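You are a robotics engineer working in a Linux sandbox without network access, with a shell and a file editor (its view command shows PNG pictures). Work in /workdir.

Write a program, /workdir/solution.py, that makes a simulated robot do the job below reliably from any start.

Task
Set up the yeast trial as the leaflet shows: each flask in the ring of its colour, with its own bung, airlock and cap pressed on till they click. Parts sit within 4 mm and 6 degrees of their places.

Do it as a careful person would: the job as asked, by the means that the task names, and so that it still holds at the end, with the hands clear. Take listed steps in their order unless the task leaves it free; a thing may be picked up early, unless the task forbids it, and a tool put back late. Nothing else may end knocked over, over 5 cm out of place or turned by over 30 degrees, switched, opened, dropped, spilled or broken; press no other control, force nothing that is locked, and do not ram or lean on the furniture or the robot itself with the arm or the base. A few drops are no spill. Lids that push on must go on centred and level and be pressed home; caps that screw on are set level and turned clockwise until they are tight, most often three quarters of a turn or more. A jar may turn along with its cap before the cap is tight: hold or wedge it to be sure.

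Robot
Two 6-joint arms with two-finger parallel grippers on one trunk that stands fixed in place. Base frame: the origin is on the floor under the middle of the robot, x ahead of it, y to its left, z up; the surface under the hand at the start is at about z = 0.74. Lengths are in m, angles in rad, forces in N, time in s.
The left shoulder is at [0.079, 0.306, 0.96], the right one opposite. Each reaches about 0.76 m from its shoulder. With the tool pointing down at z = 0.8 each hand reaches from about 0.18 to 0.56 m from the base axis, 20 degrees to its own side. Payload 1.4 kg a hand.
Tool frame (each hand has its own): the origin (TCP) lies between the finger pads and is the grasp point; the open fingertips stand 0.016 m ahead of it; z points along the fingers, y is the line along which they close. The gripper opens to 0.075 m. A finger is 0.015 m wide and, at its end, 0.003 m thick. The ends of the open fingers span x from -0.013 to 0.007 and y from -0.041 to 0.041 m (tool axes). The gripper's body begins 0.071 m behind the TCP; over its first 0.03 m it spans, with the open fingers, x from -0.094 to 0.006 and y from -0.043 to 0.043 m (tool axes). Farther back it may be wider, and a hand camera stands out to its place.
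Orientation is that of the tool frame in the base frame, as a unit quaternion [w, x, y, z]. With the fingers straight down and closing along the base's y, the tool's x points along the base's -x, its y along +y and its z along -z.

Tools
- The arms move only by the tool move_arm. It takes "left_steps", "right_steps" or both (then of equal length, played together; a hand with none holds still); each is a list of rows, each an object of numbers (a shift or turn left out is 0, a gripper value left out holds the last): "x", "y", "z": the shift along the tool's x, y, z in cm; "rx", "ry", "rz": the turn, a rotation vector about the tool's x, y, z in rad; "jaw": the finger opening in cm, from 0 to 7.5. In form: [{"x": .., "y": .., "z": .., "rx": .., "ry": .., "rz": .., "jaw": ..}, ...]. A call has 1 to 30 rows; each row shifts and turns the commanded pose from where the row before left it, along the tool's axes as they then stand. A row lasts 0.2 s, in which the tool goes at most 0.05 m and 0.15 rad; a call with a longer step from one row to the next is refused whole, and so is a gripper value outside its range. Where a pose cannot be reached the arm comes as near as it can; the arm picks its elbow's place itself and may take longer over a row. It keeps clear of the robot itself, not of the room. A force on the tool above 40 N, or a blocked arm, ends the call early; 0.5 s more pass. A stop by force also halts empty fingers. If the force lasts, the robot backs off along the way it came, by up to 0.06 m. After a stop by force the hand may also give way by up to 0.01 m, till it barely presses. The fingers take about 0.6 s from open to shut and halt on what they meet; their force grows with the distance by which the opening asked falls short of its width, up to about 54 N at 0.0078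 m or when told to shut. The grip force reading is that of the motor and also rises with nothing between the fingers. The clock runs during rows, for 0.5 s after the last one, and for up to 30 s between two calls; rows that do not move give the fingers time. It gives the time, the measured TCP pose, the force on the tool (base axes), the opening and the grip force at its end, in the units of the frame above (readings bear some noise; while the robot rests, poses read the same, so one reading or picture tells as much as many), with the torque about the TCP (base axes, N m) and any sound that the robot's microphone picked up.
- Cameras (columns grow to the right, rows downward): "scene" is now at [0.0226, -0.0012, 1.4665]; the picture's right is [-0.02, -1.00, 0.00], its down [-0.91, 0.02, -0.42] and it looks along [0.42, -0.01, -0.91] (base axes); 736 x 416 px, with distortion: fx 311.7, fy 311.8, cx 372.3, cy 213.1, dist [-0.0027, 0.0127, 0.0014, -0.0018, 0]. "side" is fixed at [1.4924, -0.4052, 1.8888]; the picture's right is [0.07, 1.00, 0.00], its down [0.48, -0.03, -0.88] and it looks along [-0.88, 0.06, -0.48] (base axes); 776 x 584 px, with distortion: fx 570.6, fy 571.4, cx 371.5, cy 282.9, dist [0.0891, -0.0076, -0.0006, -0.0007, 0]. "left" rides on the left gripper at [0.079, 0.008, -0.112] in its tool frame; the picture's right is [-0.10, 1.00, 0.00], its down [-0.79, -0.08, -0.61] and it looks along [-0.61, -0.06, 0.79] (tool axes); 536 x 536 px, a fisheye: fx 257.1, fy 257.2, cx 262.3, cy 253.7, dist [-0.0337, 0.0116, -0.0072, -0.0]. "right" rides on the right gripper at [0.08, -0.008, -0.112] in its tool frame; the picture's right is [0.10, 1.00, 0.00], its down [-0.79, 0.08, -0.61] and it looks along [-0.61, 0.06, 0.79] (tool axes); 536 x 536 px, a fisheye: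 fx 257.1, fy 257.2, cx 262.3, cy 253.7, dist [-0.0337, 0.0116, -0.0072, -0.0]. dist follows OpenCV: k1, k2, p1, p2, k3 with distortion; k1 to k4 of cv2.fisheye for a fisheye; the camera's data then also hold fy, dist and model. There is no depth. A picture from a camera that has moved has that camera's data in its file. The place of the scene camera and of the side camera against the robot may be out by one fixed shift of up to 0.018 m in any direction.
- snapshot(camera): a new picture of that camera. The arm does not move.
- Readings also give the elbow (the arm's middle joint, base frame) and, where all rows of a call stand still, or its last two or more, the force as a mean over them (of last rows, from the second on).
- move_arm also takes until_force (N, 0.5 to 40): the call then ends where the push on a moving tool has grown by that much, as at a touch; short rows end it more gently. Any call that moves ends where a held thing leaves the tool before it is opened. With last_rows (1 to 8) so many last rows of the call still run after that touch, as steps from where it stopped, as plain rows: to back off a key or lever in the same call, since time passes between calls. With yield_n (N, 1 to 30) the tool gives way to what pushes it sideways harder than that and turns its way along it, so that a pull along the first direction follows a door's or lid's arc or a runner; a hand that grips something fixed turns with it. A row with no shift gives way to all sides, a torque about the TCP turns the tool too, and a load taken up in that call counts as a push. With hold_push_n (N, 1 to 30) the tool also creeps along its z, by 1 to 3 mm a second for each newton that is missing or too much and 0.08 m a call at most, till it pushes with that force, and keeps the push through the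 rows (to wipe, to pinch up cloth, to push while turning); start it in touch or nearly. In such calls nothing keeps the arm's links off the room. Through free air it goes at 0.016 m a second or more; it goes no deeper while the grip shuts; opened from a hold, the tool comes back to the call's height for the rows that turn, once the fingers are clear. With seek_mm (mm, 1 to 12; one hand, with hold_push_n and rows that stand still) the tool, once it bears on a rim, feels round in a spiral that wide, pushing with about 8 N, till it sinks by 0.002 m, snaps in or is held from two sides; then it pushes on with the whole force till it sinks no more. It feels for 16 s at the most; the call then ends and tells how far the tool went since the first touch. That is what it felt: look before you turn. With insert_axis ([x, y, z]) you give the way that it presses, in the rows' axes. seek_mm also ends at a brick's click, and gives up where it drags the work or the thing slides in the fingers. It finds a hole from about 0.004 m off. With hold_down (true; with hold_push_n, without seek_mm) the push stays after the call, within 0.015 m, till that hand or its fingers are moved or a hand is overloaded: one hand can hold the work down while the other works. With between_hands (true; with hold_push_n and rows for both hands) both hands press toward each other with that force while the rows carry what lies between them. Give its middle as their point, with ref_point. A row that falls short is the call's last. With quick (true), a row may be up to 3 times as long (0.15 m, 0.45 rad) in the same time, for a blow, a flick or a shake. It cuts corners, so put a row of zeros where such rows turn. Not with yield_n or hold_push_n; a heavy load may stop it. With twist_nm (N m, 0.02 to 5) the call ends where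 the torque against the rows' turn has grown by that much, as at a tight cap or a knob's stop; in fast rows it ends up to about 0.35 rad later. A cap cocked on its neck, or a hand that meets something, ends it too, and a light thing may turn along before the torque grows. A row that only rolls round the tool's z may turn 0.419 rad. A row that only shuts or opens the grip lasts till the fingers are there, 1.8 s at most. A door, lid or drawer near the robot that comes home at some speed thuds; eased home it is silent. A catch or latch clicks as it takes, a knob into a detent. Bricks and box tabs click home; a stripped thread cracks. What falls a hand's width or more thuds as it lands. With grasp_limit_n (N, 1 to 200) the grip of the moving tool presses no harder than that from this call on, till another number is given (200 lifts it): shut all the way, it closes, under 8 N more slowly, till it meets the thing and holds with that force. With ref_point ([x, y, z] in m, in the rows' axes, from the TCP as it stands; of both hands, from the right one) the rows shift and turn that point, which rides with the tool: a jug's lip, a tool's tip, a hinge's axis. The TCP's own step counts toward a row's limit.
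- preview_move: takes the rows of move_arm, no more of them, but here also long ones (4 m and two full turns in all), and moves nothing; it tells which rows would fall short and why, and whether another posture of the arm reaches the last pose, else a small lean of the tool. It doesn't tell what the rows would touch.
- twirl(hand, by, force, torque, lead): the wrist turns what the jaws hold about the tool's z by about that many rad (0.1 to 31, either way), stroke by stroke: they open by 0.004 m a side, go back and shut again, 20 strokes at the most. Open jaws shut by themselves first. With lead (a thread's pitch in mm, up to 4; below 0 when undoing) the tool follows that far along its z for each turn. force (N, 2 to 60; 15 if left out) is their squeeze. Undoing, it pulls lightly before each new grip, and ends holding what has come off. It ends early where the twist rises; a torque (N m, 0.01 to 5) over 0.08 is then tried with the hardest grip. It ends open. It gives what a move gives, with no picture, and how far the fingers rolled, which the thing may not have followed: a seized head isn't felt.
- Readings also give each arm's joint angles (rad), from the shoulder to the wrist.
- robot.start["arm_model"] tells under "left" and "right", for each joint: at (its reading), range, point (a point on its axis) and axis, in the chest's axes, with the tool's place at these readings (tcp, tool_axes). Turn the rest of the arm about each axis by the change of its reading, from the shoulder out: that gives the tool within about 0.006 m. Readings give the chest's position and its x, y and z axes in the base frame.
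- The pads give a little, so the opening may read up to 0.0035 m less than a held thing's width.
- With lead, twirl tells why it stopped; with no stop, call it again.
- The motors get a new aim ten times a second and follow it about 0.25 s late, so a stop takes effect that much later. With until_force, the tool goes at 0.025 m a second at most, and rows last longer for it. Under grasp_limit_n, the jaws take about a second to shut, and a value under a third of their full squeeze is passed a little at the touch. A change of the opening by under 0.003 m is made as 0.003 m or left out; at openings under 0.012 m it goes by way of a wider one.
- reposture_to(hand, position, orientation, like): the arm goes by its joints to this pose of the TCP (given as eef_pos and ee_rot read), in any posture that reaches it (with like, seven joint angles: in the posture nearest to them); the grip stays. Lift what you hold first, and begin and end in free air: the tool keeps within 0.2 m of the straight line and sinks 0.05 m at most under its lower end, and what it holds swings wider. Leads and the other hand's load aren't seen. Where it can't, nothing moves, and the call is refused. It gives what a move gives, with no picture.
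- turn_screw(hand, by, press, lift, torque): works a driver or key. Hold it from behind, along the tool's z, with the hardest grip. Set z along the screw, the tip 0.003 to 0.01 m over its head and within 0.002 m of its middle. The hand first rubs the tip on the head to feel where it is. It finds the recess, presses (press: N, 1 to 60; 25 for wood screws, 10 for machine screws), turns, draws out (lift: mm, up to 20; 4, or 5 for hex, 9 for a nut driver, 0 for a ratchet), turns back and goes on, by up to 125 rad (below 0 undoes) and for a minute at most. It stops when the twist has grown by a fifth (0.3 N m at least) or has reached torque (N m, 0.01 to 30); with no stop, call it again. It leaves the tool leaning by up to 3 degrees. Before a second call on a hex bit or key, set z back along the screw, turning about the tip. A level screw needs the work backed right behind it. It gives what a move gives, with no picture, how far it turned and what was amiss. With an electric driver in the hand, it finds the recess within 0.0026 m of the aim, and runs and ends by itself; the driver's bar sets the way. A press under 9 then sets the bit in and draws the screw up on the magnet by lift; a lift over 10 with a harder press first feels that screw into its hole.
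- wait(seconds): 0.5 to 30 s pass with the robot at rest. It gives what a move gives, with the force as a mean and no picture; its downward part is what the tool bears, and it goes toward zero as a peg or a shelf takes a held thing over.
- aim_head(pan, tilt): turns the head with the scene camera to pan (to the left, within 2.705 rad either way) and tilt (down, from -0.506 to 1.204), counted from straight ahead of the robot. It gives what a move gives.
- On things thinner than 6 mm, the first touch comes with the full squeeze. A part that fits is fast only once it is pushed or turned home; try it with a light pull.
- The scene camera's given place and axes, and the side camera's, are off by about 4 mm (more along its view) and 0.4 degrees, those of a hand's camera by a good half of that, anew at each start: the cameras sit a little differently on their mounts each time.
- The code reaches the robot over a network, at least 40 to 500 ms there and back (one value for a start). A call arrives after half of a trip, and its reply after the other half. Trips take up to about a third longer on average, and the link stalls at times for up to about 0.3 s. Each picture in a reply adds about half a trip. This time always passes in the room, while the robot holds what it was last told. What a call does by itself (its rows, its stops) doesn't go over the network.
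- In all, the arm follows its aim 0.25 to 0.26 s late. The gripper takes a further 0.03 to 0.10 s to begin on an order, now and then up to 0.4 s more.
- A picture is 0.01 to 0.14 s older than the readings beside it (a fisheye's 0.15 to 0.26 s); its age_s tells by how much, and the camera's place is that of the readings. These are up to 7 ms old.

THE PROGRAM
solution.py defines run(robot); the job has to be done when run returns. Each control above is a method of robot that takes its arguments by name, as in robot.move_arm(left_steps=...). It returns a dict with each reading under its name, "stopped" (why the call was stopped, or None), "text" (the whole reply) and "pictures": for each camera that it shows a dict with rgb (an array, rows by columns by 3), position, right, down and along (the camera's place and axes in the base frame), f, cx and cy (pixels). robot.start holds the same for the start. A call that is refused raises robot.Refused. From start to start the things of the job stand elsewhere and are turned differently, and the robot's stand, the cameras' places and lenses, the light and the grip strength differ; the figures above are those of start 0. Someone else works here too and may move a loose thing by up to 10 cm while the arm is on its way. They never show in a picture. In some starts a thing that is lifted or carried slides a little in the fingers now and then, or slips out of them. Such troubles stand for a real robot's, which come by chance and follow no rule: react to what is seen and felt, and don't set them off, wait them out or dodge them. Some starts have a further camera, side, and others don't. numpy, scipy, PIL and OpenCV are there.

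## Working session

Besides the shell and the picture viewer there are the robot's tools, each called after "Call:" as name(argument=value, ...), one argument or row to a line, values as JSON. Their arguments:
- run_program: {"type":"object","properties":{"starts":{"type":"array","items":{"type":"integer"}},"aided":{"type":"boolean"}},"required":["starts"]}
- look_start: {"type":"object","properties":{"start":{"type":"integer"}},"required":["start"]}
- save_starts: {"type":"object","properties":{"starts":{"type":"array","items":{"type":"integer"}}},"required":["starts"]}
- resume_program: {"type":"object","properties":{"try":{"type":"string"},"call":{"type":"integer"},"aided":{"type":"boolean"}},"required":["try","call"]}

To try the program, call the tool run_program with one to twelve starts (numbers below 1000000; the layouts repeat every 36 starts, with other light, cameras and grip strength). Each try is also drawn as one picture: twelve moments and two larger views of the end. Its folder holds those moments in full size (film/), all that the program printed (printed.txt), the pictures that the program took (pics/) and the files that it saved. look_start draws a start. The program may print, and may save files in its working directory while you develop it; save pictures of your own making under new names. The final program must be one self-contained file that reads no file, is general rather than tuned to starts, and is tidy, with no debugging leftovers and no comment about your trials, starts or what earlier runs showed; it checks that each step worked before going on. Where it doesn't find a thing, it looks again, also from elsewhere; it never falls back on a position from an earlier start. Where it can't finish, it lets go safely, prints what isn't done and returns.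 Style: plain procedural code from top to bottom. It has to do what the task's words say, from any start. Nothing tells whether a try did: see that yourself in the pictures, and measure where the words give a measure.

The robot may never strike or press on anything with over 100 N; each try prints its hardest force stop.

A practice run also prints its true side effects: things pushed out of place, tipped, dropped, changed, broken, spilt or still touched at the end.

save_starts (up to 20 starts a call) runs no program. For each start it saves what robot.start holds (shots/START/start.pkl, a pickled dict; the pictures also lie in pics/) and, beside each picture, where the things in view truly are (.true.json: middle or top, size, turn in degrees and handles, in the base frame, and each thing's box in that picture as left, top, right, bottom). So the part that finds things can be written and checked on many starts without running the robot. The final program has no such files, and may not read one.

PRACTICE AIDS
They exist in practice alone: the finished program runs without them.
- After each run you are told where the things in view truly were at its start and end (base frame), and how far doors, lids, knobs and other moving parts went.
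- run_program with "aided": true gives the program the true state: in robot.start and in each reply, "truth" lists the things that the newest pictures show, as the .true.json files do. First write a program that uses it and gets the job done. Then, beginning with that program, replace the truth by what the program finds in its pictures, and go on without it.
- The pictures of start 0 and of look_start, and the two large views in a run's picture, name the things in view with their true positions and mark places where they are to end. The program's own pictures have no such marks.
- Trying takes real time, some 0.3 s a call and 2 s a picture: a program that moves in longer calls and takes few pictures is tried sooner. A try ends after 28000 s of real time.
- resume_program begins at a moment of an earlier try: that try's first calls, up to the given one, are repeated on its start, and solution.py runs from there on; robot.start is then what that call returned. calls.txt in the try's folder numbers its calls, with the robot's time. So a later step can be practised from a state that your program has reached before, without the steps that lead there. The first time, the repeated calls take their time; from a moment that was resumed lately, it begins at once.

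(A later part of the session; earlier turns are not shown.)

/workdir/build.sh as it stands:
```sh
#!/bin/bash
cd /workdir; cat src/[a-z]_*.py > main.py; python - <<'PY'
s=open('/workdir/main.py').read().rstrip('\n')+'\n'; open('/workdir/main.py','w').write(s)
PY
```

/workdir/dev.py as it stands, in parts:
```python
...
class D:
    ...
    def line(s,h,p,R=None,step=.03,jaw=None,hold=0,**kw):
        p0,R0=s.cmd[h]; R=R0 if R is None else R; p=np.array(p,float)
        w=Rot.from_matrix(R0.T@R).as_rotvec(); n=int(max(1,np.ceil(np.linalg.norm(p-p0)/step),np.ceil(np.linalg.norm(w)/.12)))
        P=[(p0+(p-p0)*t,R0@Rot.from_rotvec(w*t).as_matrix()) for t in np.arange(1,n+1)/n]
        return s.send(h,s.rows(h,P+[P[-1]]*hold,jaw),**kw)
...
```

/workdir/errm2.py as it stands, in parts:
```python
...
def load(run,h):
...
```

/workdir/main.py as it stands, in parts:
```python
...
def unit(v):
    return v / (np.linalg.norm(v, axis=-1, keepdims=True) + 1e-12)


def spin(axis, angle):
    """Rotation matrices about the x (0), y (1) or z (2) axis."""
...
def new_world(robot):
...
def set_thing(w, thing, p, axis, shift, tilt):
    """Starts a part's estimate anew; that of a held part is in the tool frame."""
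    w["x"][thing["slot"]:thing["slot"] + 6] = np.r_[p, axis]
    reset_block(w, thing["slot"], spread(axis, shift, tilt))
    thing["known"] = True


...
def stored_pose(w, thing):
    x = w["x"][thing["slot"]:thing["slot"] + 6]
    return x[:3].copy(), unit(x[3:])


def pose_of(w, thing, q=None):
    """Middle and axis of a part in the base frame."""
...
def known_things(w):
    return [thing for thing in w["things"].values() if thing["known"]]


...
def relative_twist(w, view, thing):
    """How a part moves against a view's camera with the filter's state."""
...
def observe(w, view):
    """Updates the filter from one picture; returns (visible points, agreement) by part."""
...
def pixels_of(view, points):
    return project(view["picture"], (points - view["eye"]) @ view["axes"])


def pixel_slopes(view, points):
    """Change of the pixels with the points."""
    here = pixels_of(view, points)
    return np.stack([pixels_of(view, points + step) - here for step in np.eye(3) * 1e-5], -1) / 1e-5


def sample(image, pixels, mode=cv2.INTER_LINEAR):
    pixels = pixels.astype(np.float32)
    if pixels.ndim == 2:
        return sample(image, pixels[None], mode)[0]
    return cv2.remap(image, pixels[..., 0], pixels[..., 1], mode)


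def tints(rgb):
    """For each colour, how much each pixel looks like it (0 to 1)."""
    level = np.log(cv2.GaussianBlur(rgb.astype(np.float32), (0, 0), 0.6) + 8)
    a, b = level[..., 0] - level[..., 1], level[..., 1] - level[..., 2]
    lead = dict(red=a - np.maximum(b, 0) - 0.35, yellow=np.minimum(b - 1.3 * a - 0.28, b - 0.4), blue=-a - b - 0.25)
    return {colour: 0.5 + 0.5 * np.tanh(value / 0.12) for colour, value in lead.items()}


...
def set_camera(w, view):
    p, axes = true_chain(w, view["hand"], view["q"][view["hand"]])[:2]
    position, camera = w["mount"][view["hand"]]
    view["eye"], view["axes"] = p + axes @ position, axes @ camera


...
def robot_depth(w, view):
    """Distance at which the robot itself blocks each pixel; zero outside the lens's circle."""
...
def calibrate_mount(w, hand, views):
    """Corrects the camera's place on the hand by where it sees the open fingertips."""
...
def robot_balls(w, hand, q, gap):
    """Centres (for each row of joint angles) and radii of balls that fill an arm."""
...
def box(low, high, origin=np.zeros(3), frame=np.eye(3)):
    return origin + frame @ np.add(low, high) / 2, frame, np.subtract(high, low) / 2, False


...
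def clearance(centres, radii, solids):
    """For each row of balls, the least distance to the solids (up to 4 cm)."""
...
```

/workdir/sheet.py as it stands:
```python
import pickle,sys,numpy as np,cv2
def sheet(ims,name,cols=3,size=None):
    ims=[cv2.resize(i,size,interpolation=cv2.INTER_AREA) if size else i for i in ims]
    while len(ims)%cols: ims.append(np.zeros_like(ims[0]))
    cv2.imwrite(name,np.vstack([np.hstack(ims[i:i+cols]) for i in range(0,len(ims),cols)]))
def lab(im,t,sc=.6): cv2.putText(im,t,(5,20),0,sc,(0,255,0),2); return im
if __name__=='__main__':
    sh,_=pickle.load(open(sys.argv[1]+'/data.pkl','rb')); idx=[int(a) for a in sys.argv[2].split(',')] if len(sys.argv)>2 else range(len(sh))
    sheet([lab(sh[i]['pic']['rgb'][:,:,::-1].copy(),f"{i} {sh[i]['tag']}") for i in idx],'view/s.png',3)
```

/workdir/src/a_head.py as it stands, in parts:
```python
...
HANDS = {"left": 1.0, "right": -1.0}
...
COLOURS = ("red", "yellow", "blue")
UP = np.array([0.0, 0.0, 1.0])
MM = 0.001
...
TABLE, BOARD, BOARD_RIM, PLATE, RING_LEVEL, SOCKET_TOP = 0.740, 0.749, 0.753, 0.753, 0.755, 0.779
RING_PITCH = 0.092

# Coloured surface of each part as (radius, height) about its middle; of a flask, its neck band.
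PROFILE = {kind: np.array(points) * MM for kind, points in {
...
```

Call:
run_program(
  starts=[0,1,2,3,4,5,6,7,8,9,10,11],
  aided=true,
)

```text
start 0: the program ran to its end; ended at 212 s after 440 calls; force stops 0; side effects: none; picture: runs/008_start0/film.png
truly, at the start (base frame, m): flask carrier middle [0.359, 0.01, 0.755], turned -57.0 degrees; trial flask middle [0.489, 0.365, 0.809], turned 149.0 degrees; trial flask middle [0.471, 0.234, 0.809], turned 74.0 degrees; trial flask middle [0.367, 0.405, 0.809], turned -87.0 degrees; bored bung middle [0.262, 0.412, 0.765], turned -100.0 degrees; airlock middle [0.256, -0.249, 0.765], turned -73.0 degrees; dust cap middle [0.382, -0.398, 0.757], turned -92.0 degrees; bored bung middle [0.3, 0.348, 0.765], turned 79.0 degrees; airlock middle [0.391, -0.199, 0.765], turned -78.0 degrees; dust cap middle [0.34, -0.294, 0.757], turned -112.0 degrees; bored bung middle [0.19, 0.324, 0.755], turned 138.0 degrees; airlock middle [0.222, -0.334, 0.768], turned 37.0 degrees; dust cap middle [0.315, -0.378, 0.757], turned -94.0 degrees; parts board middle [0.374, -0.307, 0.759], turned -94.0 degrees; parts board middle [0.391, 0.324, 0.746], turned -87.0 degrees
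truly, at the end (base frame, m): flask carrier middle [0.359, 0.01, 0.755], turned -57.0 degrees; trial flask middle [0.489, 0.365, 0.809], turned 149.0 degrees; trial flask middle [0.471, 0.234, 0.809], turned 74.0 degrees; trial flask middle [0.367, 0.405, 0.809], turned -87.0 degrees; bored bung middle [0.262, 0.412, 0.765], turned -100.0 degrees; airlock middle [0.256, -0.249, 0.765], turned -73.0 degrees; dust cap middle [0.382, -0.398, 0.757], turned -92.0 degrees; bored bung middle [0.3, 0.348, 0.765], turned 79.0 degrees; airlock middle [0.391, -0.199, 0.765], turned -78.0 degrees; dust cap middle [0.34, -0.294, 0.757], turned -112.0 degrees; bored bung middle [0.19, 0.324, 0.755], turned 138.0 degrees; airlock middle [0.222, -0.334, 0.768], turned 37.0 degrees; dust cap middle [0.315, -0.378, 0.757], turned -94.0 degrees; parts board middle [0.374, -0.307, 0.759], turned -94.0 degrees; parts board middle [0.391, 0.324, 0.746], turned -87.0 degrees; filter sheet middle [0.425, -0.737, 0.81], turned -90.0 degrees

start 1: the program ran to its end; ended at 57 s after 40 calls; force stops 0; side effects: none; picture: runs/008_start1/film.png
truly, at the start (base frame, m): flask carrier middle [0.527, 0.111, 0.755], turned -166.0 degrees; trial flask middle [0.623, 0.442, 0.809], turned 37.0 degrees; trial flask middle [0.48, 0.331, 0.809], turned -92.0 degrees; trial flask middle [0.48, 0.485, 0.809], turned -159.0 degrees; bored bung middle [0.571, 0.338, 0.765], turned 149.0 degrees; airlock middle [0.518, -0.149, 0.765], turned -36.0 degrees; dust cap middle [0.509, -0.305, 0.757], turned 98.0 degrees; bored bung middle [0.366, 0.487, 0.765], turned -18.0 degrees; airlock middle [0.634, -0.214, 0.765], turned -26.0 degrees; dust cap middle [0.512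, -0.209, 0.757], turned 67.0 degrees; bored bung middle [0.394, 0.368, 0.765], turned -172.0 degrees; airlock middle [0.669, -0.082, 0.757], turned -3.0 degrees; dust cap middle [0.4, -0.139, 0.757], turned -107.0 degrees; parts board middle [0.524, -0.229, 0.759], turned -93.0 degrees; parts board middle [0.504, 0.412, 0.746], turned -92.0 degrees
truly, at the end (base frame, m): flask carrier middle [0.527, 0.111, 0.755], turned -166.0 degrees; trial flask middle [0.623, 0.442, 0.809], turned 37.0 degrees; trial flask middle [0.48, 0.331, 0.809], turned -92.0 degrees; trial flask middle [0.48, 0.485, 0.809], turned -159.0 degrees; bored bung middle [0.571, 0.338, 0.765], turned 149.0 degrees; airlock middle [0.518, -0.149, 0.765], turned -36.0 degrees; dust cap middle [0.509, -0.305, 0.757], turned 98.0 degrees; bored bung middle [0.366, 0.487, 0.765], turned -18.0 degrees; airlock middle [0.634, -0.214, 0.765], turned -26.0 degrees; dust cap middle [0.512, -0.209, 0.757], turned 67.0 degrees; bored bung middle [0.394, 0.368, 0.765], turned -172.0 degrees; airlock middle [0.669, -0.082, 0.757], turned -3.0 degrees; dust cap middle [0.4, -0.139, 0.757], turned -107.0 degrees; parts board middle [0.504, 0.412, 0.746], turned -92.0 degrees

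start 2: the program ran to its end; ended at 53 s after 40 calls; force stops 0; side effects: none; picture: runs/008_start2/film.png
truly, at the start (base frame, m): flask carrier middle [0.521, 0.106, 0.755], turned -169.0 degrees; trial flask middle [0.614, 0.518, 0.809], turned 172.0 degrees; trial flask middle [0.576, 0.406, 0.809], turned -50.0 degrees; trial flask middle [0.522, 0.549, 0.809], turned -88.0 degrees; bored bung middle [0.368, 0.445, 0.756], turned -117.0 degrees; airlock middle [0.611, -0.037, 0.757], turned 160.0 degrees; dust cap middle [0.507, -0.209, 0.757], turned -11.0 degrees; bored bung middle [0.455, 0.512, 0.765], turned -6.0 degrees; airlock middle [0.461, 0.007, 0.756], turned -123.0 degrees; dust cap middle [0.418, -0.196, 0.757], turned -17.0 degrees; bored bung middle [0.447, 0.379, 0.765], turned 167.0 degrees; airlock middle [0.535, -0.353, 0.756], turned -42.0 degrees; dust cap middle [0.652, -0.191, 0.757], turned 26.0 degrees; parts board middle [0.547, -0.192, 0.759], turned -93.0 degrees; parts board middle [0.545, 0.467, 0.746], turned -88.0 degrees
truly, at the end (base frame, m): flask carrier middle [0.521, 0.106, 0.755], turned -169.0 degrees; trial flask middle [0.614, 0.518, 0.809], turned 172.0 degrees; trial flask middle [0.576, 0.406, 0.809], turned -50.0 degrees; trial flask middle [0.522, 0.549, 0.809], turned -88.0 degrees; bored bung middle [0.368, 0.445, 0.756], turned -117.0 degrees; airlock middle [0.611, -0.037, 0.757], turned 160.0 degrees; dust cap middle [0.507, -0.209, 0.757], turned -11.0 degrees; bored bung middle [0.455, 0.512, 0.765], turned -6.0 degrees; airlock middle [0.461, 0.007, 0.756], turned -123.0 degrees; dust cap middle [0.418, -0.196, 0.757], turned -17.0 degrees; bored bung middle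 [0.447, 0.379, 0.765], turned 167.0 degrees; airlock middle [0.535, -0.353, 0.756], turned -42.0 degrees; dust cap middle [0.652, -0.191, 0.757], turned 26.0 degrees; parts board middle [0.545, 0.467, 0.746], turned -88.0 degrees; filter sheet middle [0.575, -0.637, 0.81], turned -90.0 degrees

start 3: the program ran to its end; ended at 69 s after 40 calls; force stops 0; side effects: none; picture: runs/008_start3/film.png
truly, at the start (base frame, m): flask carrier middle [0.508, 0.077, 0.755], turned 139.0 degrees; trial flask middle [0.617, 0.341, 0.809], turned 178.0 degrees; trial flask middle [0.636, 0.483, 0.809], turned -110.0 degrees; trial flask middle [0.407, 0.485, 0.81], turned -93.0 degrees; bored bung middle [0.538, 0.306, 0.765], turned 81.0 degrees; airlock middle [0.404, -0.239, 0.765], turned 93.0 degrees; dust cap middle [0.625, -0.131, 0.757], turned -116.0 degrees; bored bung middle [0.54, 0.413, 0.765], turned 124.0 degrees; airlock middle [0.54, -0.117, 0.767], turned 146.0 degrees; dust cap middle [0.644, -0.3, 0.757], turned 175.0 degrees; bored bung middle [0.408, 0.409, 0.765], turned -68.0 degrees; airlock middle [0.398, -0.376, 0.766], turned 159.0 degrees; dust cap middle [0.455, -0.292, 0.757], turned 90.0 degrees; parts board middle [0.53, 0.403, 0.746], turned -88.0 degrees; parts board middle [0.516, -0.242, 0.759], turned -83.0 degrees
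truly, at the end (base frame, m): flask carrier middle [0.508, 0.077, 0.755], turned 139.0 degrees; trial flask middle [0.617, 0.341, 0.809], turned 178.0 degrees; trial flask middle [0.636, 0.483, 0.809], turned -110.0 degrees; trial flask middle [0.407, 0.485, 0.81], turned -93.0 degrees; bored bung middle [0.538, 0.306, 0.765], turned 81.0 degrees; airlock middle [0.404, -0.239, 0.765], turned 93.0 degrees; dust cap middle [0.625, -0.131, 0.757], turned -116.0 degrees; bored bung middle [0.54, 0.413, 0.765], turned 124.0 degrees; airlock middle [0.54, -0.117, 0.767], turned 146.0 degrees; dust cap middle [0.644, -0.3, 0.757], turned 175.0 degrees; bored bung middle [0.408, 0.409, 0.765], turned -68.0 degrees; airlock middle [0.398, -0.376, 0.766], turned 159.0 degrees; dust cap middle [0.455, -0.292, 0.757], turned 90.0 degrees; parts board middle [0.53, 0.403, 0.746], turned -88.0 degrees; parts board middle [0.516, -0.242, 0.759], turned -83.0 degrees

start 4: the program ran to its end; ended at 51 s after 40 calls; force stops 0; side effects: none; picture: runs/008_start4/film.png
truly, at the start (base frame, m): flask carrier middle [0.561, 0.122, 0.755], turned 172.0 degrees; trial flask middle [0.614, 0.459, 0.809], turned 134.0 degrees; trial flask middle [0.5, 0.302, 0.809], turned -84.0 degrees; trial flask middle [0.482, 0.465, 0.809], turned -84.0 degrees; bored bung middle [0.507, 0.377, 0.765], turned 53.0 degrees; airlock middle [0.633, -0.355, 0.756], turned -125.0 degrees; dust cap middle [0.651, -0.223, 0.757], turned 104.0 degrees; bored bung middle [0.392, 0.46, 0.765], turned -141.0 degrees; airlock middle [0.64, -0.151, 0.765], turned -15.0 degrees; dust cap middle [0.518, -0.201, 0.757], turned -11.0 degrees; bored bung middle [0.371, 0.386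, 0.765], turned -124.0 degrees; airlock middle [0.494, -0.287, 0.765], turned 173.0 degrees; dust cap middle [0.405, -0.286, 0.757], turned -49.0 degrees; parts board middle [0.511, 0.386, 0.746], turned -84.0 degrees; filter sheet middle [0.575, -0.687, 0.81], turned -90.0 degrees; parts board middle [0.53, -0.208, 0.759], turned -83.0 degrees
truly, at the end (base frame, m): flask carrier middle [0.561, 0.122, 0.755], turned 172.0 degrees; trial flask middle [0.614, 0.459, 0.809], turned 134.0 degrees; trial flask middle [0.5, 0.302, 0.809], turned -84.0 degrees; trial flask middle [0.482, 0.465, 0.809], turned -84.0 degrees; bored bung middle [0.507, 0.377, 0.765], turned 53.0 degrees; airlock middle [0.633, -0.355, 0.756], turned -125.0 degrees; dust cap middle [0.651, -0.223, 0.757], turned 104.0 degrees; bored bung middle [0.392, 0.46, 0.765], turned -141.0 degrees; airlock middle [0.64, -0.151, 0.765], turned -15.0 degrees; dust cap middle [0.518, -0.201, 0.757], turned -11.0 degrees; bored bung middle [0.371, 0.386, 0.765], turned -124.0 degrees; airlock middle [0.494, -0.287, 0.765], turned 173.0 degrees; dust cap middle [0.405, -0.286, 0.757], turned -49.0 degrees; parts board middle [0.511, 0.386, 0.746], turned -84.0 degrees

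start 5: the program ran to its end; ended at 49 s after 40 calls; force stops 0; side effects: none; picture: runs/008_start5/film.png
truly, at the start (base frame, m): flask carrier middle [0.482, -0.013, 0.755], turned 165.0 degrees; trial flask middle [0.545, 0.406, 0.809], turned 104.0 degrees; trial flask middle [0.471, 0.25, 0.809], turned -79.0 degrees; trial flask middle [0.341, 0.397, 0.809], turned 93.0 degrees; bored bung middle [0.317, 0.145, 0.756], turned 140.0 degrees; airlock middle [0.343, -0.465, 0.768], turned 119.0 degrees; dust cap middle [0.471, -0.318, 0.757], turned 146.0 degrees; bored bung middle [0.382, 0.324, 0.765], turned 161.0 degrees; airlock middle [0.49, -0.405, 0.765], turned 119.0 degrees; dust cap middle [0.4, -0.394, 0.757], turned -137.0 degrees; bored bung middle [0.475, 0.339, 0.765], turned 23.0 degrees; airlock middle [0.611, -0.364, 0.766], turned 17.0 degrees; dust cap middle [0.5, -0.236, 0.757], turned -81.0 degrees; parts board middle [0.475, 0.335, 0.746], turned -79.0 degrees; parts board middle [0.49, -0.344, 0.759], turned -90.0 degrees
truly, at the end (base frame, m): flask carrier middle [0.482, -0.013, 0.755], turned 165.0 degrees; trial flask middle [0.545, 0.406, 0.809], turned 104.0 degrees; trial flask middle [0.471, 0.25, 0.809], turned -79.0 degrees; trial flask middle [0.341, 0.397, 0.809], turned 93.0 degrees; bored bung middle [0.317, 0.145, 0.756], turned 140.0 degrees; airlock middle [0.343, -0.465, 0.768], turned 119.0 degrees; dust cap middle [0.471, -0.318, 0.757], turned 146.0 degrees; bored bung middle [0.382, 0.324, 0.765], turned 161.0 degrees; airlock middle [0.49, -0.405, 0.765], turned 119.0 degrees; dust cap middle [0.4, -0.394, 0.757], turned -137.0 degrees; bored bung middle [0.475, 0.339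, 0.765], turned 23.0 degrees; airlock middle [0.611, -0.364, 0.766], turned 17.0 degrees; dust cap middle [0.5, -0.236, 0.757], turned -81.0 degrees; parts board middle [0.475, 0.335, 0.746], turned -79.0 degrees; parts board middle [0.49, -0.344, 0.759], turned -90.0 degrees

start 6: the program ran to its end; ended at 56 s after 40 calls; force stops 0; side effects: none; picture: runs/008_start6/film.png
truly, at the start (base frame, m): flask carrier middle [0.449, -0.043, 0.755], turned -12.0 degrees; trial flask middle [0.56, 0.255, 0.809], turned 169.0 degrees; trial flask middle [0.455, 0.241, 0.809], turned -96.0 degrees; trial flask middle [0.491, 0.388, 0.809], turned 154.0 degrees; bored bung middle [0.345, 0.191, 0.765], turned 32.0 degrees; airlock middle [0.611, -0.421, 0.765], turned 113.0 degrees; dust cap middle [0.429, -0.441, 0.757], turned -119.0 degrees; bored bung middle [0.365, 0.415, 0.765], turned -103.0 degrees; airlock middle [0.348, -0.473, 0.765], turned 146.0 degrees; dust cap middle [0.491, -0.313, 0.757], turned 150.0 degrees; bored bung middle [0.387, 0.331, 0.765], turned -95.0 degrees; airlock middle [0.605, -0.249, 0.765], turned 150.0 degrees; dust cap middle [0.342, -0.268, 0.757], turned -142.0 degrees; parts board middle [0.473, 0.315, 0.746], turned -86.0 degrees; parts board middle [0.48, -0.355, 0.759], turned -87.0 degrees
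truly, at the end (base frame, m): flask carrier middle [0.449, -0.043, 0.755], turned -12.0 degrees; trial flask middle [0.56, 0.255, 0.809], turned 169.0 degrees; trial flask middle [0.455, 0.241, 0.809], turned -96.0 degrees; trial flask middle [0.491, 0.388, 0.809], turned 154.0 degrees; bored bung middle [0.345, 0.191, 0.765], turned 32.0 degrees; airlock middle [0.611, -0.421, 0.765], turned 113.0 degrees; dust cap middle [0.429, -0.441, 0.757], turned -119.0 degrees; bored bung middle [0.365, 0.415, 0.765], turned -103.0 degrees; airlock middle [0.348, -0.473, 0.765], turned 146.0 degrees; dust cap middle [0.491, -0.313, 0.757], turned 150.0 degrees; bored bung middle [0.387, 0.331, 0.765], turned -95.0 degrees; airlock middle [0.605, -0.249, 0.765], turned 150.0 degrees; dust cap middle [0.342, -0.268, 0.757], turned -142.0 degrees; parts board middle [0.48, -0.355, 0.759], turned -87.0 degrees; parts board middle [0.473, 0.315, 0.746], turned -86.0 degrees

start 7: the program ran to its end; ended at 64 s after 40 calls; force stops 0; side effects: none; picture: runs/008_start7/film.png
truly, at the start (base frame, m): flask carrier middle [0.454, 0.017, 0.755], turned -23.0 degrees; trial flask middle [0.523, 0.484, 0.809], turned 103.0 degrees; trial flask middle [0.424, 0.35, 0.809], turned 87.0 degrees; trial flask middle [0.416, 0.504, 0.809], turned -87.0 degrees; bored bung middle [0.341, 0.343, 0.765], turned -87.0 degrees; airlock middle [0.34, -0.224, 0.765], turned -179.0 degrees; dust cap middle [0.445, -0.233, 0.757], turned -41.0 degrees; bored bung middle [0.303, 0.529, 0.765], turned -167.0 degrees; airlock middle [0.56, -0.352, 0.765], turned -139.0 degrees; dust cap middle [0.297, -0.354, 0.757], turned 76.0 degrees; bored bung middle [0.583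, 0.346, 0.765], turned 84.0 degrees; airlock middle [0.54, -0.271, 0.765], turned -6.0 degrees; dust cap middle [0.436, -0.374, 0.757], turned -85.0 degrees; parts board middle [0.441, 0.424, 0.746], turned -87.0 degrees; parts board middle [0.422, -0.276, 0.759], turned -88.0 degrees; white wine taster middle [0.44, 0.387, 0.559], turned -90.0 degrees
truly, at the end (base frame, m): flask carrier middle [0.454, 0.017, 0.755], turned -23.0 degrees; trial flask middle [0.523, 0.484, 0.809], turned 103.0 degrees; trial flask middle [0.424, 0.35, 0.809], turned 87.0 degrees; trial flask middle [0.416, 0.504, 0.809], turned -87.0 degrees; bored bung middle [0.341, 0.343, 0.765], turned -87.0 degrees; airlock middle [0.34, -0.224, 0.765], turned -179.0 degrees; dust cap middle [0.445, -0.233, 0.757], turned -41.0 degrees; bored bung middle [0.303, 0.529, 0.765], turned -167.0 degrees; airlock middle [0.56, -0.352, 0.765], turned -139.0 degrees; dust cap middle [0.297, -0.354, 0.757], turned 76.0 degrees; bored bung middle [0.583, 0.346, 0.765], turned 84.0 degrees; airlock middle [0.54, -0.271, 0.765], turned -6.0 degrees; dust cap middle [0.436, -0.374, 0.757], turned -85.0 degrees; parts board middle [0.441, 0.424, 0.746], turned -87.0 degrees; parts board middle [0.422, -0.276, 0.759], turned -88.0 degrees; filter sheet middle [0.475, -0.687, 0.81], turned -90.0 degrees

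start 8: the program ran to its end; ended at 141 s after 440 calls; force stops 0; side effects: none; picture: runs/008_start8/film.png
truly, at the start (base frame, m): flask carrier middle [0.45, -0.013, 0.755], turned 14.0 degrees; trial flask middle [0.509, 0.314, 0.809], turned -168.0 degrees; trial flask middle [0.392, 0.25, 0.809], turned 95.0 degrees; trial flask middle [0.45, 0.408, 0.809], turned -84.0 degrees; bored bung middle [0.623, 0.226, 0.765], turned -17.0 degrees; airlock middle [0.424, -0.414, 0.765], turned -26.0 degrees; dust cap middle [0.362, -0.293, 0.757], turned -34.0 degrees; bored bung middle [0.571, 0.431, 0.765], turned 34.0 degrees; airlock middle [0.626, -0.276, 0.765], turned 87.0 degrees; dust cap middle [0.485, -0.428, 0.757], turned 35.0 degrees; bored bung middle [0.33, 0.13, 0.756], turned -19.0 degrees; airlock middle [0.612, -0.452, 0.765], turned -150.0 degrees; dust cap middle [0.355, -0.463, 0.757], turned -124.0 degrees; parts board middle [0.478, 0.328, 0.746], turned -84.0 degrees; parts board middle [0.487, -0.353, 0.759], turned -88.0 degrees
truly, at the end (base frame, m): flask carrier middle [0.45, -0.013, 0.755], turned 14.0 degrees; trial flask middle [0.509, 0.314, 0.809], turned -168.0 degrees; trial flask middle [0.392, 0.25, 0.809], turned 95.0 degrees; trial flask middle [0.45, 0.408, 0.809], turned -84.0 degrees; bored bung middle [0.623, 0.226, 0.765], turned -17.0 degrees; airlock middle [0.424, -0.414, 0.765], turned -26.0 degrees; dust cap middle [0.362, -0.293, 0.757], turned -34.0 degrees; bored bung middle [0.571, 0.431, 0.765], turned 34.0 degrees; airlock middle [0.626, -0.276, 0.765], turned 87.0 degrees; dust cap middle [0.485, -0.428, 0.757], turned 35.0 degrees; bored bung middle [0.33, 0.13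, 0.756], turned -19.0 degrees; airlock middle [0.612, -0.452, 0.765], turned -150.0 degrees; dust cap middle [0.355, -0.463, 0.757], turned -124.0 degrees; parts board middle [0.487, -0.353, 0.759], turned -88.0 degrees; parts board middle [0.478, 0.328, 0.746], turned -84.0 degrees

start 9: the program ran to its end; ended at 69 s after 40 calls; force stops 0; side effects: none; picture: runs/008_start9/film.png
truly, at the start (base frame, m): flask carrier middle [0.512, -0.104, 0.755], turned 150.0 degrees; trial flask middle [0.651, 0.142, 0.809], turned -24.0 degrees; trial flask middle [0.536, 0.101, 0.809], turned 73.0 degrees; trial flask middle [0.565, 0.236, 0.809], turned 105.0 degrees; bored bung middle [0.499, 0.196, 0.765], turned 18.0 degrees; airlock middle [0.528, -0.361, 0.765], turned -44.0 degrees; dust cap middle [0.673, -0.305, 0.757], turned -117.0 degrees; bored bung middle [0.362, 0.134, 0.756], turned 102.0 degrees; airlock middle [0.522, -0.283, 0.765], turned -92.0 degrees; dust cap middle [0.428, -0.351, 0.757], turned -43.0 degrees; bored bung middle [0.429, 0.137, 0.765], turned -103.0 degrees; airlock middle [0.608, -0.425, 0.771], turned 156.0 degrees; dust cap middle [0.419, -0.46, 0.757], turned -118.0 degrees; parts board middle [0.544, -0.384, 0.759], turned -92.0 degrees; parts board middle [0.53, 0.194, 0.746], turned -81.0 degrees
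truly, at the end (base frame, m): flask carrier middle [0.512, -0.104, 0.755], turned 150.0 degrees; trial flask middle [0.651, 0.142, 0.809], turned -24.0 degrees; trial flask middle [0.536, 0.101, 0.809], turned 73.0 degrees; trial flask middle [0.565, 0.236, 0.809], turned 105.0 degrees; bored bung middle [0.499, 0.196, 0.765], turned 18.0 degrees; airlock middle [0.528, -0.361, 0.765], turned -44.0 degrees; dust cap middle [0.673, -0.305, 0.757], turned -117.0 degrees; bored bung middle [0.362, 0.134, 0.756], turned 102.0 degrees; airlock middle [0.522, -0.283, 0.765], turned -92.0 degrees; dust cap middle [0.428, -0.351, 0.757], turned -43.0 degrees; bored bung middle [0.429, 0.137, 0.765], turned -103.0 degrees; airlock middle [0.608, -0.425, 0.771], turned 156.0 degrees; dust cap middle [0.419, -0.46, 0.757], turned -118.0 degrees; parts board middle [0.544, -0.384, 0.759], turned -92.0 degrees

start 10: the program ran to its end; ended at 49 s after 40 calls; force stops 0; side effects: none; picture: runs/008_start10/film.png
truly, at the start (base frame, m): flask carrier middle [0.511, 0.122, 0.755], turned 34.0 degrees; trial flask middle [0.604, 0.46, 0.809], turned -100.0 degrees; trial flask middle [0.431, 0.328, 0.809], turned 18.0 degrees; trial flask middle [0.507, 0.454, 0.809], turned -176.0 degrees; bored bung middle [0.557, 0.327, 0.765], turned -159.0 degrees; airlock middle [0.57, -0.356, 0.768], turned -3.0 degrees; dust cap middle [0.349, -0.174, 0.757], turned -80.0 degrees; bored bung middle [0.29, 0.523, 0.756], turned 86.0 degrees; airlock middle [0.6, -0.132, 0.765], turned 124.0 degrees; dust cap middle [0.594, -0.219, 0.757], turned 35.0 degrees; bored bung middle [0.617, 0.32, 0.765], turned 136.0 degrees; airlock middle [0.317, -0.335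, 0.768], turned 121.0 degrees; dust cap middle [0.484, -0.285, 0.757], turned 5.0 degrees; parts board middle [0.466, -0.223, 0.759], turned -88.0 degrees; parts board middle [0.496, 0.414, 0.746], turned -89.0 degrees
truly, at the end (base frame, m): flask carrier middle [0.511, 0.122, 0.755], turned 34.0 degrees; trial flask middle [0.604, 0.46, 0.809], turned -100.0 degrees; trial flask middle [0.431, 0.328, 0.809], turned 18.0 degrees; trial flask middle [0.507, 0.454, 0.809], turned -176.0 degrees; bored bung middle [0.557, 0.327, 0.765], turned -159.0 degrees; airlock middle [0.57, -0.356, 0.768], turned -3.0 degrees; dust cap middle [0.349, -0.174, 0.757], turned -80.0 degrees; bored bung middle [0.29, 0.523, 0.756], turned 86.0 degrees; airlock middle [0.6, -0.132, 0.765], turned 124.0 degrees; dust cap middle [0.594, -0.219, 0.757], turned 35.0 degrees; bored bung middle [0.617, 0.32, 0.765], turned 136.0 degrees; airlock middle [0.317, -0.335, 0.768], turned 121.0 degrees; dust cap middle [0.484, -0.285, 0.757], turned 5.0 degrees; parts board middle [0.496, 0.414, 0.746], turned -89.0 degrees; parts board middle [0.466, -0.223, 0.759], turned -88.0 degrees; filter sheet middle [0.525, -0.687, 0.81], turned -90.0 degrees

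start 11: the program ran to its end; ended at 53 s after 40 calls; force stops 0; side effects: none; picture: runs/008_start11/film.png
truly, at the start (base frame, m): flask carrier middle [0.376, 0.063, 0.755], turned -10.0 degrees; trial flask middle [0.25, 0.323, 0.809], turned 144.0 degrees; trial flask middle [0.335, 0.239, 0.809], turned -99.0 degrees; trial flask middle [0.36, 0.402, 0.809], turned -99.0 degrees; bored bung middle [0.252, 0.219, 0.765], turned 173.0 degrees; airlock middle [0.361, -0.218, 0.765], turned -22.0 degrees; dust cap middle [0.317, -0.196, 0.757], turned 78.0 degrees; bored bung middle [0.437, 0.419, 0.765], turned 131.0 degrees; airlock middle [0.531, -0.325, 0.766], turned -126.0 degrees; dust cap middle [0.36, -0.33, 0.757], turned -79.0 degrees; bored bung middle [0.489, 0.2, 0.765], turned 44.0 degrees; airlock middle [0.52, -0.274, 0.765], turned -134.0 degrees; dust cap middle [0.278, -0.317, 0.757], turned 179.0 degrees; parts board middle [0.392, -0.237, 0.759], turned -91.0 degrees; parts board middle [0.367, 0.317, 0.746], turned -99.0 degrees; leaflet middle [0.692, 0.148, 0.873], turned -92.0 degrees
truly, at the end (base frame, m): flask carrier middle [0.376, 0.063, 0.755], turned -10.0 degrees; trial flask middle [0.25, 0.323, 0.809], turned 144.0 degrees; trial flask middle [0.335, 0.239, 0.809], turned -99.0 degrees; trial flask middle [0.36, 0.402, 0.809], turned -99.0 degrees; bored bung middle [0.252, 0.219, 0.765], turned 173.0 degrees; airlock middle [0.361, -0.218, 0.765], turned -22.0 degrees; dust cap middle [0.317, -0.196, 0.757], turned 78.0 degrees; bored bung middle [0.437, 0.419, 0.765], turned 131.0 degrees; airlock middle [0.531, -0.325, 0.766], turned -126.0 degrees; dust cap middle [0.36, -0.33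, 0.757], turned -79.0 degrees; bored bung middle [0.489, 0.2, 0.765], turned 44.0 degrees; airlock middle [0.52, -0.274, 0.765], turned -134.0 degrees; dust cap middle [0.278, -0.317, 0.757], turned 179.0 degrees; parts board middle [0.367, 0.317, 0.746], turned -99.0 degrees; parts board middle [0.392, -0.237, 0.759], turned -91.0 degrees; filter sheet middle [0.425, -0.737, 0.81], turned -90.0 degrees
```

```bash
cd /workdir
python -c "
import pickle,glob,collections
from main import *
np.set_printoptions(precision=3,suppress=True,linewidth=200)
seen=set()
for s in range(12):
    st,V,T=pickle.load(open(f'runs/008_start{s}/survey.pkl','rb'))
    for t in sum([x or [] for x in T],[]):
        if t['name'] not in ('flask carrier','trial flask','bored bung','airlock','dust cap','parts board') and (s,t['name']) not in seen and t['name']!='filter sheet': seen.add((s,t['name'])); print(s,t)
P=pickle.load(open('runs/008_start0/probe.pkl','rb'))+pickle.load(open('runs/008_start8/probe.pkl','rb'))
print(collections.Counter((('no clear' in t),('another' in t),('body' in t),('every' in t)) for q,t in P))
w=new_world(type('R',(),dict(start=st)))
for name,P in (('0',P[:400]),('8',P[400:])):
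  Q=np.array([q for q,t in P]); ok=np.array(['every' in t for q,t in P]); bad=np.array(['no clear' in t for q,t in P])
  c,r=robot_balls(w,'left',Q,.075); res=[]
  for xf in np.arange(.08,.2,.005):
    for zt in np.arange(.84,.96,.01):
      for zb in (0,.8,.83,.86):
        d=clearance(c,r,[box((-1,-1,zb),(xf,1,zt))]); res.append((int(((d>0)&bad).sum()+((d<0)&ok).sum()),int(((d>0)&bad).sum()),round(xf,3),round(zt,3),zb))
  print(name,ok.sum(),bad.sum(),sorted(res)[:6], sorted(x for x in res if x[1]<3)[:3])
"
```

```text
0 {'name': 'leaflet', 'centre': [0.673, 0.131, 0.873], 'size': [0.42, 0.193, 0.265], 'yaw': -89.0, 'tilt': 0, 'foot_top_z': [0.74, 1.005]}
1 {'name': 'leaflet', 'centre': [0.85, 0.0, 0.873], 'size': [0.42, 0.193, 0.265], 'yaw': -79.0, 'tilt': 0, 'foot_top_z': [0.74, 1.005]}
2 {'name': 'leaflet', 'centre': [0.854, 0.039, 0.873], 'size': [0.42, 0.193, 0.265], 'yaw': -82.0, 'tilt': 0, 'foot_top_z': [0.74, 1.005]}
3 {'name': 'rose wine taster', 'centre': [0.54, 0.467, 0.559], 'size': [0.04, 0.04, 0.12], 'yaw': -90.0, 'tilt': 0, 'foot_top_z': [0.499, 0.619]}
3 {'name': 'white wine taster', 'centre': [0.54, 0.387, 0.559], 'size': [0.04, 0.04, 0.12], 'yaw': -90.0, 'tilt': 0, 'foot_top_z': [0.499, 0.619]}
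3 {'name': 'vinegar taster', 'centre': [0.54, 0.307, 0.559], 'size': [0.04, 0.04, 0.12], 'yaw': -90.0, 'tilt': 0, 'foot_top_z': [0.499, 0.619]}
3 {'name': 'leaflet', 'centre': [0.83, 0.043, 0.873], 'size': [0.42, 0.193, 0.265], 'yaw': -90.0, 'tilt': 0, 'foot_top_z': [0.74, 1.005]}
4 {'name': 'leaflet', 'centre': [0.867, 0.067, 0.873], 'size': [0.42, 0.193, 0.265], 'yaw': -91.0, 'tilt': 0, 'foot_top_z': [0.74, 1.005]}
5 {'name': 'leaflet', 'centre': [0.812, 0.05, 0.873], 'size': [0.42, 0.193, 0.265], 'yaw': -91.0, 'tilt': 0, 'foot_top_z': [0.74, 1.005]}
6 {'name': 'rose wine taster', 'centre': [0.49, 0.367, 0.559], 'size': [0.04, 0.04, 0.12], 'yaw': -90.0, 'tilt': 0, 'foot_top_z': [0.499, 0.619]}
6 {'name': 'leaflet', 'centre': [0.763, 0.03, 0.873], 'size': [0.42, 0.193, 0.265], 'yaw': -89.0, 'tilt': 0, 'foot_top_z': [0.74, 1.005]}
6 {'name': 'white wine taster', 'centre': [0.49, 0.287, 0.559], 'size': [0.04, 0.04, 0.12], 'yaw': -90.0, 'tilt': 0, 'foot_top_z': [0.499, 0.619]}
7 {'name': 'white wine taster', 'centre': [0.44, 0.387, 0.559], 'size': [0.04, 0.04, 0.12], 'yaw': -90.0, 'tilt': 0, 'foot_top_z': [0.499, 0.619]}
7 {'name': 'leaflet', 'centre': [0.761, 0.002, 0.873], 'size': [0.42, 0.193, 0.265], 'yaw': -89.0, 'tilt': 0, 'foot_top_z': [0.74, 1.005]}
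8 {'name': 'leaflet', 'centre': [0.809, -0.082, 0.873], 'size': [0.42, 0.193, 0.265], 'yaw': -86.0, 'tilt': 0, 'foot_top_z': [0.74, 1.005]}
9 {'name': 'white wine taster', 'centre': [0.54, 0.237, 0.559], 'size': [0.04, 0.04, 0.12], 'yaw': -90.0, 'tilt': 0, 'foot_top_z': [0.499, 0.619]}
9 {'name': 'vinegar taster', 'centre': [0.54, 0.157, 0.559], 'size': [0.04, 0.04, 0.12], 'yaw': -90.0, 'tilt': 0, 'foot_top_z': [0.499, 0.619]}
9 {'name': 'leaflet', 'centre': [0.848, -0.077, 0.873], 'size': [0.42, 0.193, 0.265], 'yaw': -95.0, 'tilt': 0, 'foot_top_z': [0.74, 1.005]}
10 {'name': 'leaflet', 'centre': [0.802, 0.14, 0.873], 'size': [0.42, 0.193, 0.265], 'yaw': -92.0, 'tilt': 0, 'foot_top_z': [0.74, 1.005]}
11 {'name': 'leaflet', 'centre': [0.692, 0.148, 0.873], 'size': [0.42, 0.193, 0.265], 'yaw': -92.0, 'tilt': 0, 'foot_top_z': [0.74, 1.005]}
Counter({(True, False, True, False): 407, (False, False, False, True): 330, (True, False, False, False): 42, (False, True, False, False): 12, (False, True, True, False): 9})
0 167 223 [(66, 17, np.float64(0.165), np.float64(0.86), 0.8), (70, 23, np.float64(0.165), np.float64(0.86), 0.83), (70, 28, np.float64(0.16), np.float64(0.86), 0.8), (70, 32, np.float64(0.165), np.float64(0.85), 0.8), (74, 12, np.float64(0.165), np.float64(0.87), 0.8), (74, 38, np.float64(0.165), np.float64(0.85), 0.83)] [(130, 2, np.float64(0.165), np.float64(0.91), 0.8), (137, 1, np.float64(0.165), np.float64(0.91), 0), (141, 2, np.float64(0.165), np.float64(0.92), 0.8)]
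8 163 226 [(64, 18, np.float64(0.165), np.float64(0.86), 0.8), (68, 24, np.float64(0.165), np.float64(0.86), 0.83), (68, 29, np.float64(0.16), np.float64(0.86), 0.8), (69, 33, np.float64(0.165), np.float64(0.85), 0.8), (72, 13, np.float64(0.165), np.float64(0.87), 0.8), (72, 44, np.float64(0.155), np.float64(0.86), 0.8)] [(135, 2, np.float64(0.165), np.float64(0.91), 0), (140, 2, np.float64(0.17), np.float64(0.9), 0), (144, 1, np.float64(0.17), np.float64(0.91), 0.8)]
```

```bash
cd /workdir; cat > /tmp/a.py <<'EOF'
import pickle,sys; sys.path.insert(0,'/workdir')
from main import *
np.set_printoptions(precision=3,suppress=True,linewidth=200)
st,V,T=pickle.load(open('runs/008_start0/survey.pkl','rb'))
P=pickle.load(open('runs/008_start0/probe.pkl','rb'))
w=new_world(type('R',(),dict(start=st)))
Q=np.array([q for q,t in P]); ok=np.array(['every' in t for q,t in P]); bad=np.array(['no clear' in t for q,t in P])
c,r=robot_balls(w,'left',Q,.075)
im=np.full((700,1400,3),255,np.uint8)
# free space: union of the balls of ok poses (x-z), and y-x
for k,(a,b) in enumerate(((0,2),(0,1))):
  f=(lambda p:(int((p[0]+.05)*2000),int((1.05-p[2])*2000))) if k==0 else (lambda p:(700+int((p[0]+.05)*1000),int((.6-p[1])*1000)))
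  for C in c[ok]:
    for p,rr in zip(C,r):
        if k==0 or p[2]-rr<.89: cv2.circle(im,f(p),int(rr*(2000,1000)[k]),(200,255,200),-1)
  d=clearance(c,r,[box((-1,-1,.8),(.165,1,.86))])
  for C,t in zip(c[bad],d[bad]):
    dd=np.array([clearance(C[None,i:i+1],r[i:i+1],[box((-1,-1,.8),(.12,1,.85))])[0] if C[i,0]<.22 else 1 for i in range(len(r))]); i=np.argmin(np.linalg.norm(np.maximum(C[:,[0,2]]-[.12,.85],0),axis=1)-r+ (C[:,2]<.78))
    if t>0: cv2.circle(im,f(C[i]),int(r[i]*(2000,1000)[k]),(0,0,255),1); 
    if t>0 and k==0: print(i,C[i],round(t,3),[x[1][40:75] for x in P if np.allclose(robot_balls(w,'left',x[0][None],.075)[0][0],C)] if 0 else '')
for x in (.1,.15,.2): cv2.line(im,(int((x+.05)*2000),0),(int((x+.05)*2000),700),(0,0,0))
for z in (.8,.85,.9): cv2.line(im,(0,int((1.05-z)*2000)),(700,int((1.05-z)*2000)),(0,0,0))
cv2.imwrite('view/s.png',im[::2,::2])
print([t for q,t in P if 'no clear' in t and 'body' not in t][:2])
EOF
python /tmp/a.py
```

```text
3 [0.13  0.356 0.869] 0.007 
47 [0.159 0.244 0.916] 0.04 
68 [ 0.18  -0.058  0.842] 0.004 
39 [0.143 0.261 0.899] 0.037 
71 [0.176 0.093 0.85 ] 0.0 
68 [0.176 0.255 0.787] 0.007 
3 [0.131 0.292 0.869] 0.007 
98 [0.084 0.27  0.922] 0.039 
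3 [0.115 0.353 0.911] 0.04 
0 [0.134 0.298 0.879] 0.017 
98 [ 0.128 -0.128  0.883] 0.0 
23 [0.135 0.224 0.887] 0.015 
39 [0.12  0.428 0.894] 0.032 
98 [0.1   0.302 0.907] 0.014 
0 [0.129 0.302 0.867] 0.005 
27 [0.137 0.277 0.906] 0.026 
35 [0.121 0.342 0.886] 0.013 
['left hand would fall short: row 1, 2 (row 1: joint 6 at its end (1 is at the shoulder); short by 0.319 m and 1.361 rad; no clear posture reaches the last pose from here; it does with the tool turned by [-0.017, 0.524, 0.0] rad about the base axes)', 'left hand would fall short: row 1, 2 (row 1: joint 6 at its end (1 is at the shoulder); short by 0.135 m and 1.03 rad; no clear posture reaches the last pose from here; it does with the tool turned by [0.506, 0.052, 0.122] rad about the base axes)']
```

View /workdir/view/s.png

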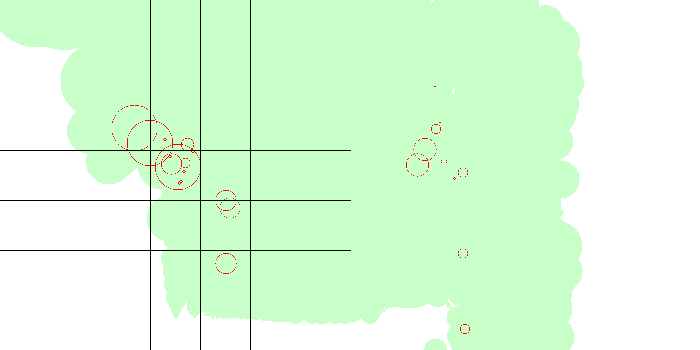

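```bash
cd /workdir
cat > src/f_find.py <<'EOF'
# ---------------------------------------------------------------- finding things

def plan_points(height, cell=CELL):
    """The work area as a grid of points; rows go along x and columns along y."""
    x, y = np.meshgrid(np.arange(AREA[0], AREA[1], cell), np.arange(AREA[2], AREA[3], cell), indexing="ij")
    return np.stack([x, y, np.full_like(x, height)], -1)


def flatten(view, images, points):
    """A view's images laid on a level grid, and how well it sees each point."""
    pixels = pixels_of(view, points)
    line = view["eye"] - points
    distance = np.linalg.norm(line, axis=-1)
    seen = (sample(view["robot"], pixels, cv2.INTER_NEAREST) > distance) & (distance < 0.6)
    return [sample(image, pixels) for image in images], (seen * line[..., 2] / distance ** 4).astype(np.float32)


def stencil(inside, outside):
    """A filter that gives 1 where all of inside is coloured and none of outside."""
    return (inside / inside.sum() - outside / outside.sum()).astype(np.float32)


def peaks(response, count, least, apart):
    response, found = response.copy(), []
    while len(found) < count and response.max() > least:
        row, column = np.unravel_index(response.argmax(), response.shape)
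        found.append((row, column))
        cv2.circle(response, (int(column), int(row)), int(apart / CELL), -1, -1)
    return found


def spot_rings(view):
    """Where one view shows the rings, by colour, if they are spaced as on the carrier."""
    points = plan_points(RING_LEVEL + 0.007)
    maps, weight = flatten(view, [view["tint"][colour] for colour in COLOURS], points)
    radius = np.hypot(*np.mgrid[-22:23, -22:23]) * CELL
    shape = stencil(np.abs(radius - 0.04) < 0.006, (radius < 0.024) | (np.abs(radius - 0.06) < 0.004))
    spots = {}
    for colour, tint in zip(COLOURS, maps):
        response = cv2.filter2D(tint * (weight > 0), -1, shape) * (cv2.blur((weight > 0) * 1.0, (25, 25)) > 0.8)
        for cell in peaks(response, 1, 0.33, 0.05):
            spots[colour] = points[cell]
    pairs = [(a, b) for a, b in itertools.combinations(spots, 2)
             if abs(np.linalg.norm(spots[a] - spots[b]) / RING_PITCH / (COLOURS.index(b) - COLOURS.index(a)) - 1) < 0.2]
    return {colour: spots[colour] for pair in pairs for colour in pair}


def loosen_carrier(w, shift, twist):
    """Allows for the carrier having moved, with all that stands in it."""
    middle = stored_pose(w, w["things"]["ring", "yellow"])[0]
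    modes = np.zeros((len(w["x"]), 3))
    for thing in known_things(w):
        if thing["kind"] == "ring" or thing["placed"]:
            modes[thing["slot"]:thing["slot"] + 3] = np.c_[np.eye(3)[:, :2] * shift, np.cross(UP, stored_pose(w, thing)[0] - middle) * twist]
    w["cov"] += modes @ modes.T


def set_rings(w, spots, shift, twist):
    order = np.array([COLOURS.index(colour) - 1 for colour in spots])
    step, middle = np.polyfit(order, np.array(list(spots.values())) * [1, 1, 0], 1)
    for n, colour in enumerate(COLOURS):
        set_thing(w, w["things"]["ring", colour], middle + (n - 1) * RING_PITCH * unit(step) + RING_LEVEL * UP, UP, 0.1 * MM, 0)
    loosen_carrier(w, shift, twist)


def sight(w, view, thing, pixel, point):
    """Updates the filter from the pixel at which a point of a part shows."""
    set_camera(w, view)
    slopes = pixel_slopes(view, point[None])[0]
    rows = np.c_[np.cross(point, slopes), slopes] @ relative_twist(w, view, thing)
    gain = w["cov"] @ rows.T @ np.linalg.inv(rows @ w["cov"] @ rows.T + 3.0 ** 2 * np.eye(2))
    w["x"] += gain @ (pixel - pixels_of(view, point))
    w["cov"] -= gain @ rows @ w["cov"]


def find_rings(w, views):
    """Finds the carrier and ties both arms to it."""
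    sightings = [(view, spot_rings(view)) for view in views]
    sightings = sorted([s for s in sightings if s[1]], key=lambda s: (-len(s[1]), np.linalg.norm(s[0]["eye"] - next(iter(s[1].values())))))
    if len({view["hand"] for view, _ in sightings}) < 2:
        return False
    set_rings(w, sightings[0][1], 0.05, 0.15)
    marks = [(view, w["things"]["ring", colour], pixels_of(view, point)) for view, spots in sightings for colour, point in spots.items()
             if np.linalg.norm(point - pose_of(w, w["things"]["ring", colour])[0]) < 0.11]
    for view, ring, pixel in marks:
        sight(w, view, ring, pixel, pose_of(w, ring)[0] + 0.007 * UP)
    set_rings(w, {colour: pose_of(w, w["things"]["ring", colour])[0] for colour in COLOURS}, 0.008, 0.03)
    for view in [view for view, _ in sightings] + views:
        observe(w, view)
    return True


EOF
python - <<'EOF'
s=open('/workdir/src/a_head.py').read()
s=s.replace("RING_PITCH = 0.092\n","RING_PITCH = 0.092\nAREA, CELL = (0.15, 0.9, -0.66, 0.72), 0.003\n")
open('/workdir/src/a_head.py','w').write(s)
EOF
./build.sh; cat > off.py <<'EOF'
import pickle,sys,glob,time; sys.path.insert(0,'/workdir')
from main import *
import main
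np.set_printoptions(precision=3,suppress=True,linewidth=200)
KIND={'trial flask':'flask','bored bung':'bung','airlock':'airlock','dust cap':'cap'}
def truth_of(T):
    T=max([t for t in T if t],key=lambda T:sum(t['name'] in KIND or t['name']=='flask carrier' for t in T)); out={}; cnt={}
    for t in T:
        if t['name'] in KIND:
            k=KIND[t['name']]; out[k,COLOURS[cnt.get(k,0)]]=t; cnt[k]=cnt.get(k,0)+1
        if t['name']=='flask carrier':
            y=np.radians(t['yaw'])
            for i,c in enumerate(COLOURS): out['ring',c]=dict(centre=np.array(t['centre'])+(i-1)*.092*np.array([np.cos(y),np.sin(y),0]),tilt=0,yaw=t['yaw'])
    return out
def load(s):
    st,V,T=pickle.load(open(sorted(glob.glob(f'/workdir/runs/*_start{s}/survey.pkl'))[-1],'rb'))
    w=new_world(type('R',(),dict(start=st)))
    for v in V: v['tint']=tints(v['picture']['rgb']); set_camera(w,v); v['robot']=robot_depth(w,v)
    return w,V,T
def align(w,tr):
    "rigid xy map from my frame to truth, by the known things"
    K=[k for k in tr if w['things'][k]['known'] and k[0]!='ring'] or [k for k in tr if k[0]=='ring']
    A=np.array([pose_of(w,w['things'][k])[0][:2] for k in K]); B=np.array([tr[k]['centre'][:2] for k in K]); wt=np.ones(len(K))
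    for _ in range(6):
        a,b=np.average(A,0,wt),np.average(B,0,wt); H=((A-a).T*wt)@(B-b); th=np.arctan2(H[0,1]-H[1,0],H[0,0]+H[1,1]); R=spin(2,th)
        e=np.linalg.norm((A-a)@R[:2,:2].T+b-B,axis=1); wt=1/(1+(e/.004)**2)
    return lambda p:(p-np.r_[a,0])@R.T+np.r_[b,0],np.degrees(th),(b-a)*1000
EOF
cat > /tmp/a.py <<'EOF'
from off import *
from sheet import *
ims=[]
for s in range(12):
    t0=time.time(); w,V,T=load(s); tr=truth_of(T); t1=time.time()
    for h in HANDS:
        m=w['mount'][h][0].copy(); calibrate_mount(w,h,[v for v in V if v['hand']==h]); print(((w['mount'][h][0]-m)*1000).round(1),end=' ')
    print(''.join(str(len(spot_rings(v))) for v in V),end=' '); t2=time.time(); ok=find_rings(w,V); t3=time.time()
    F=[observe(w,v) for v in V]; F=np.array([f for x in F for f in x.values() if f[0]>20])
    print(s,ok,align(w,tr)[1:],len(F),np.percentile(F[:,1],[10,50]),round(t1-t0,1),round(t3-t2,1))
    P=plan_points(.76); tot=0;W=0
    for v in V:
        set_camera(w,v); (im,),wt=flatten(v,[v['picture']['rgb'].astype(np.float32)],P); tot=tot+im*wt[...,None]**2; W=W+wt**2
    ims.append(lab((tot/(W[...,None]+1e-6))[::-1,::-1,::-1].astype(np.uint8).copy(),str(s)))
sheet(ims,'view/s.png',3)
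EOF
PYTHONPATH=. python /tmp/a.py
```

```text
Traceback (most recent call last):
  File "/tmp/a.py", line 1, in <module>
    from off import *
  File "/workdir/off.py", line 2, in <module>
    from main import *
  File "/workdir/main.py", line 8, in <module>
    import cv2
ModuleNotFoundError: No module named 'cv2'
```

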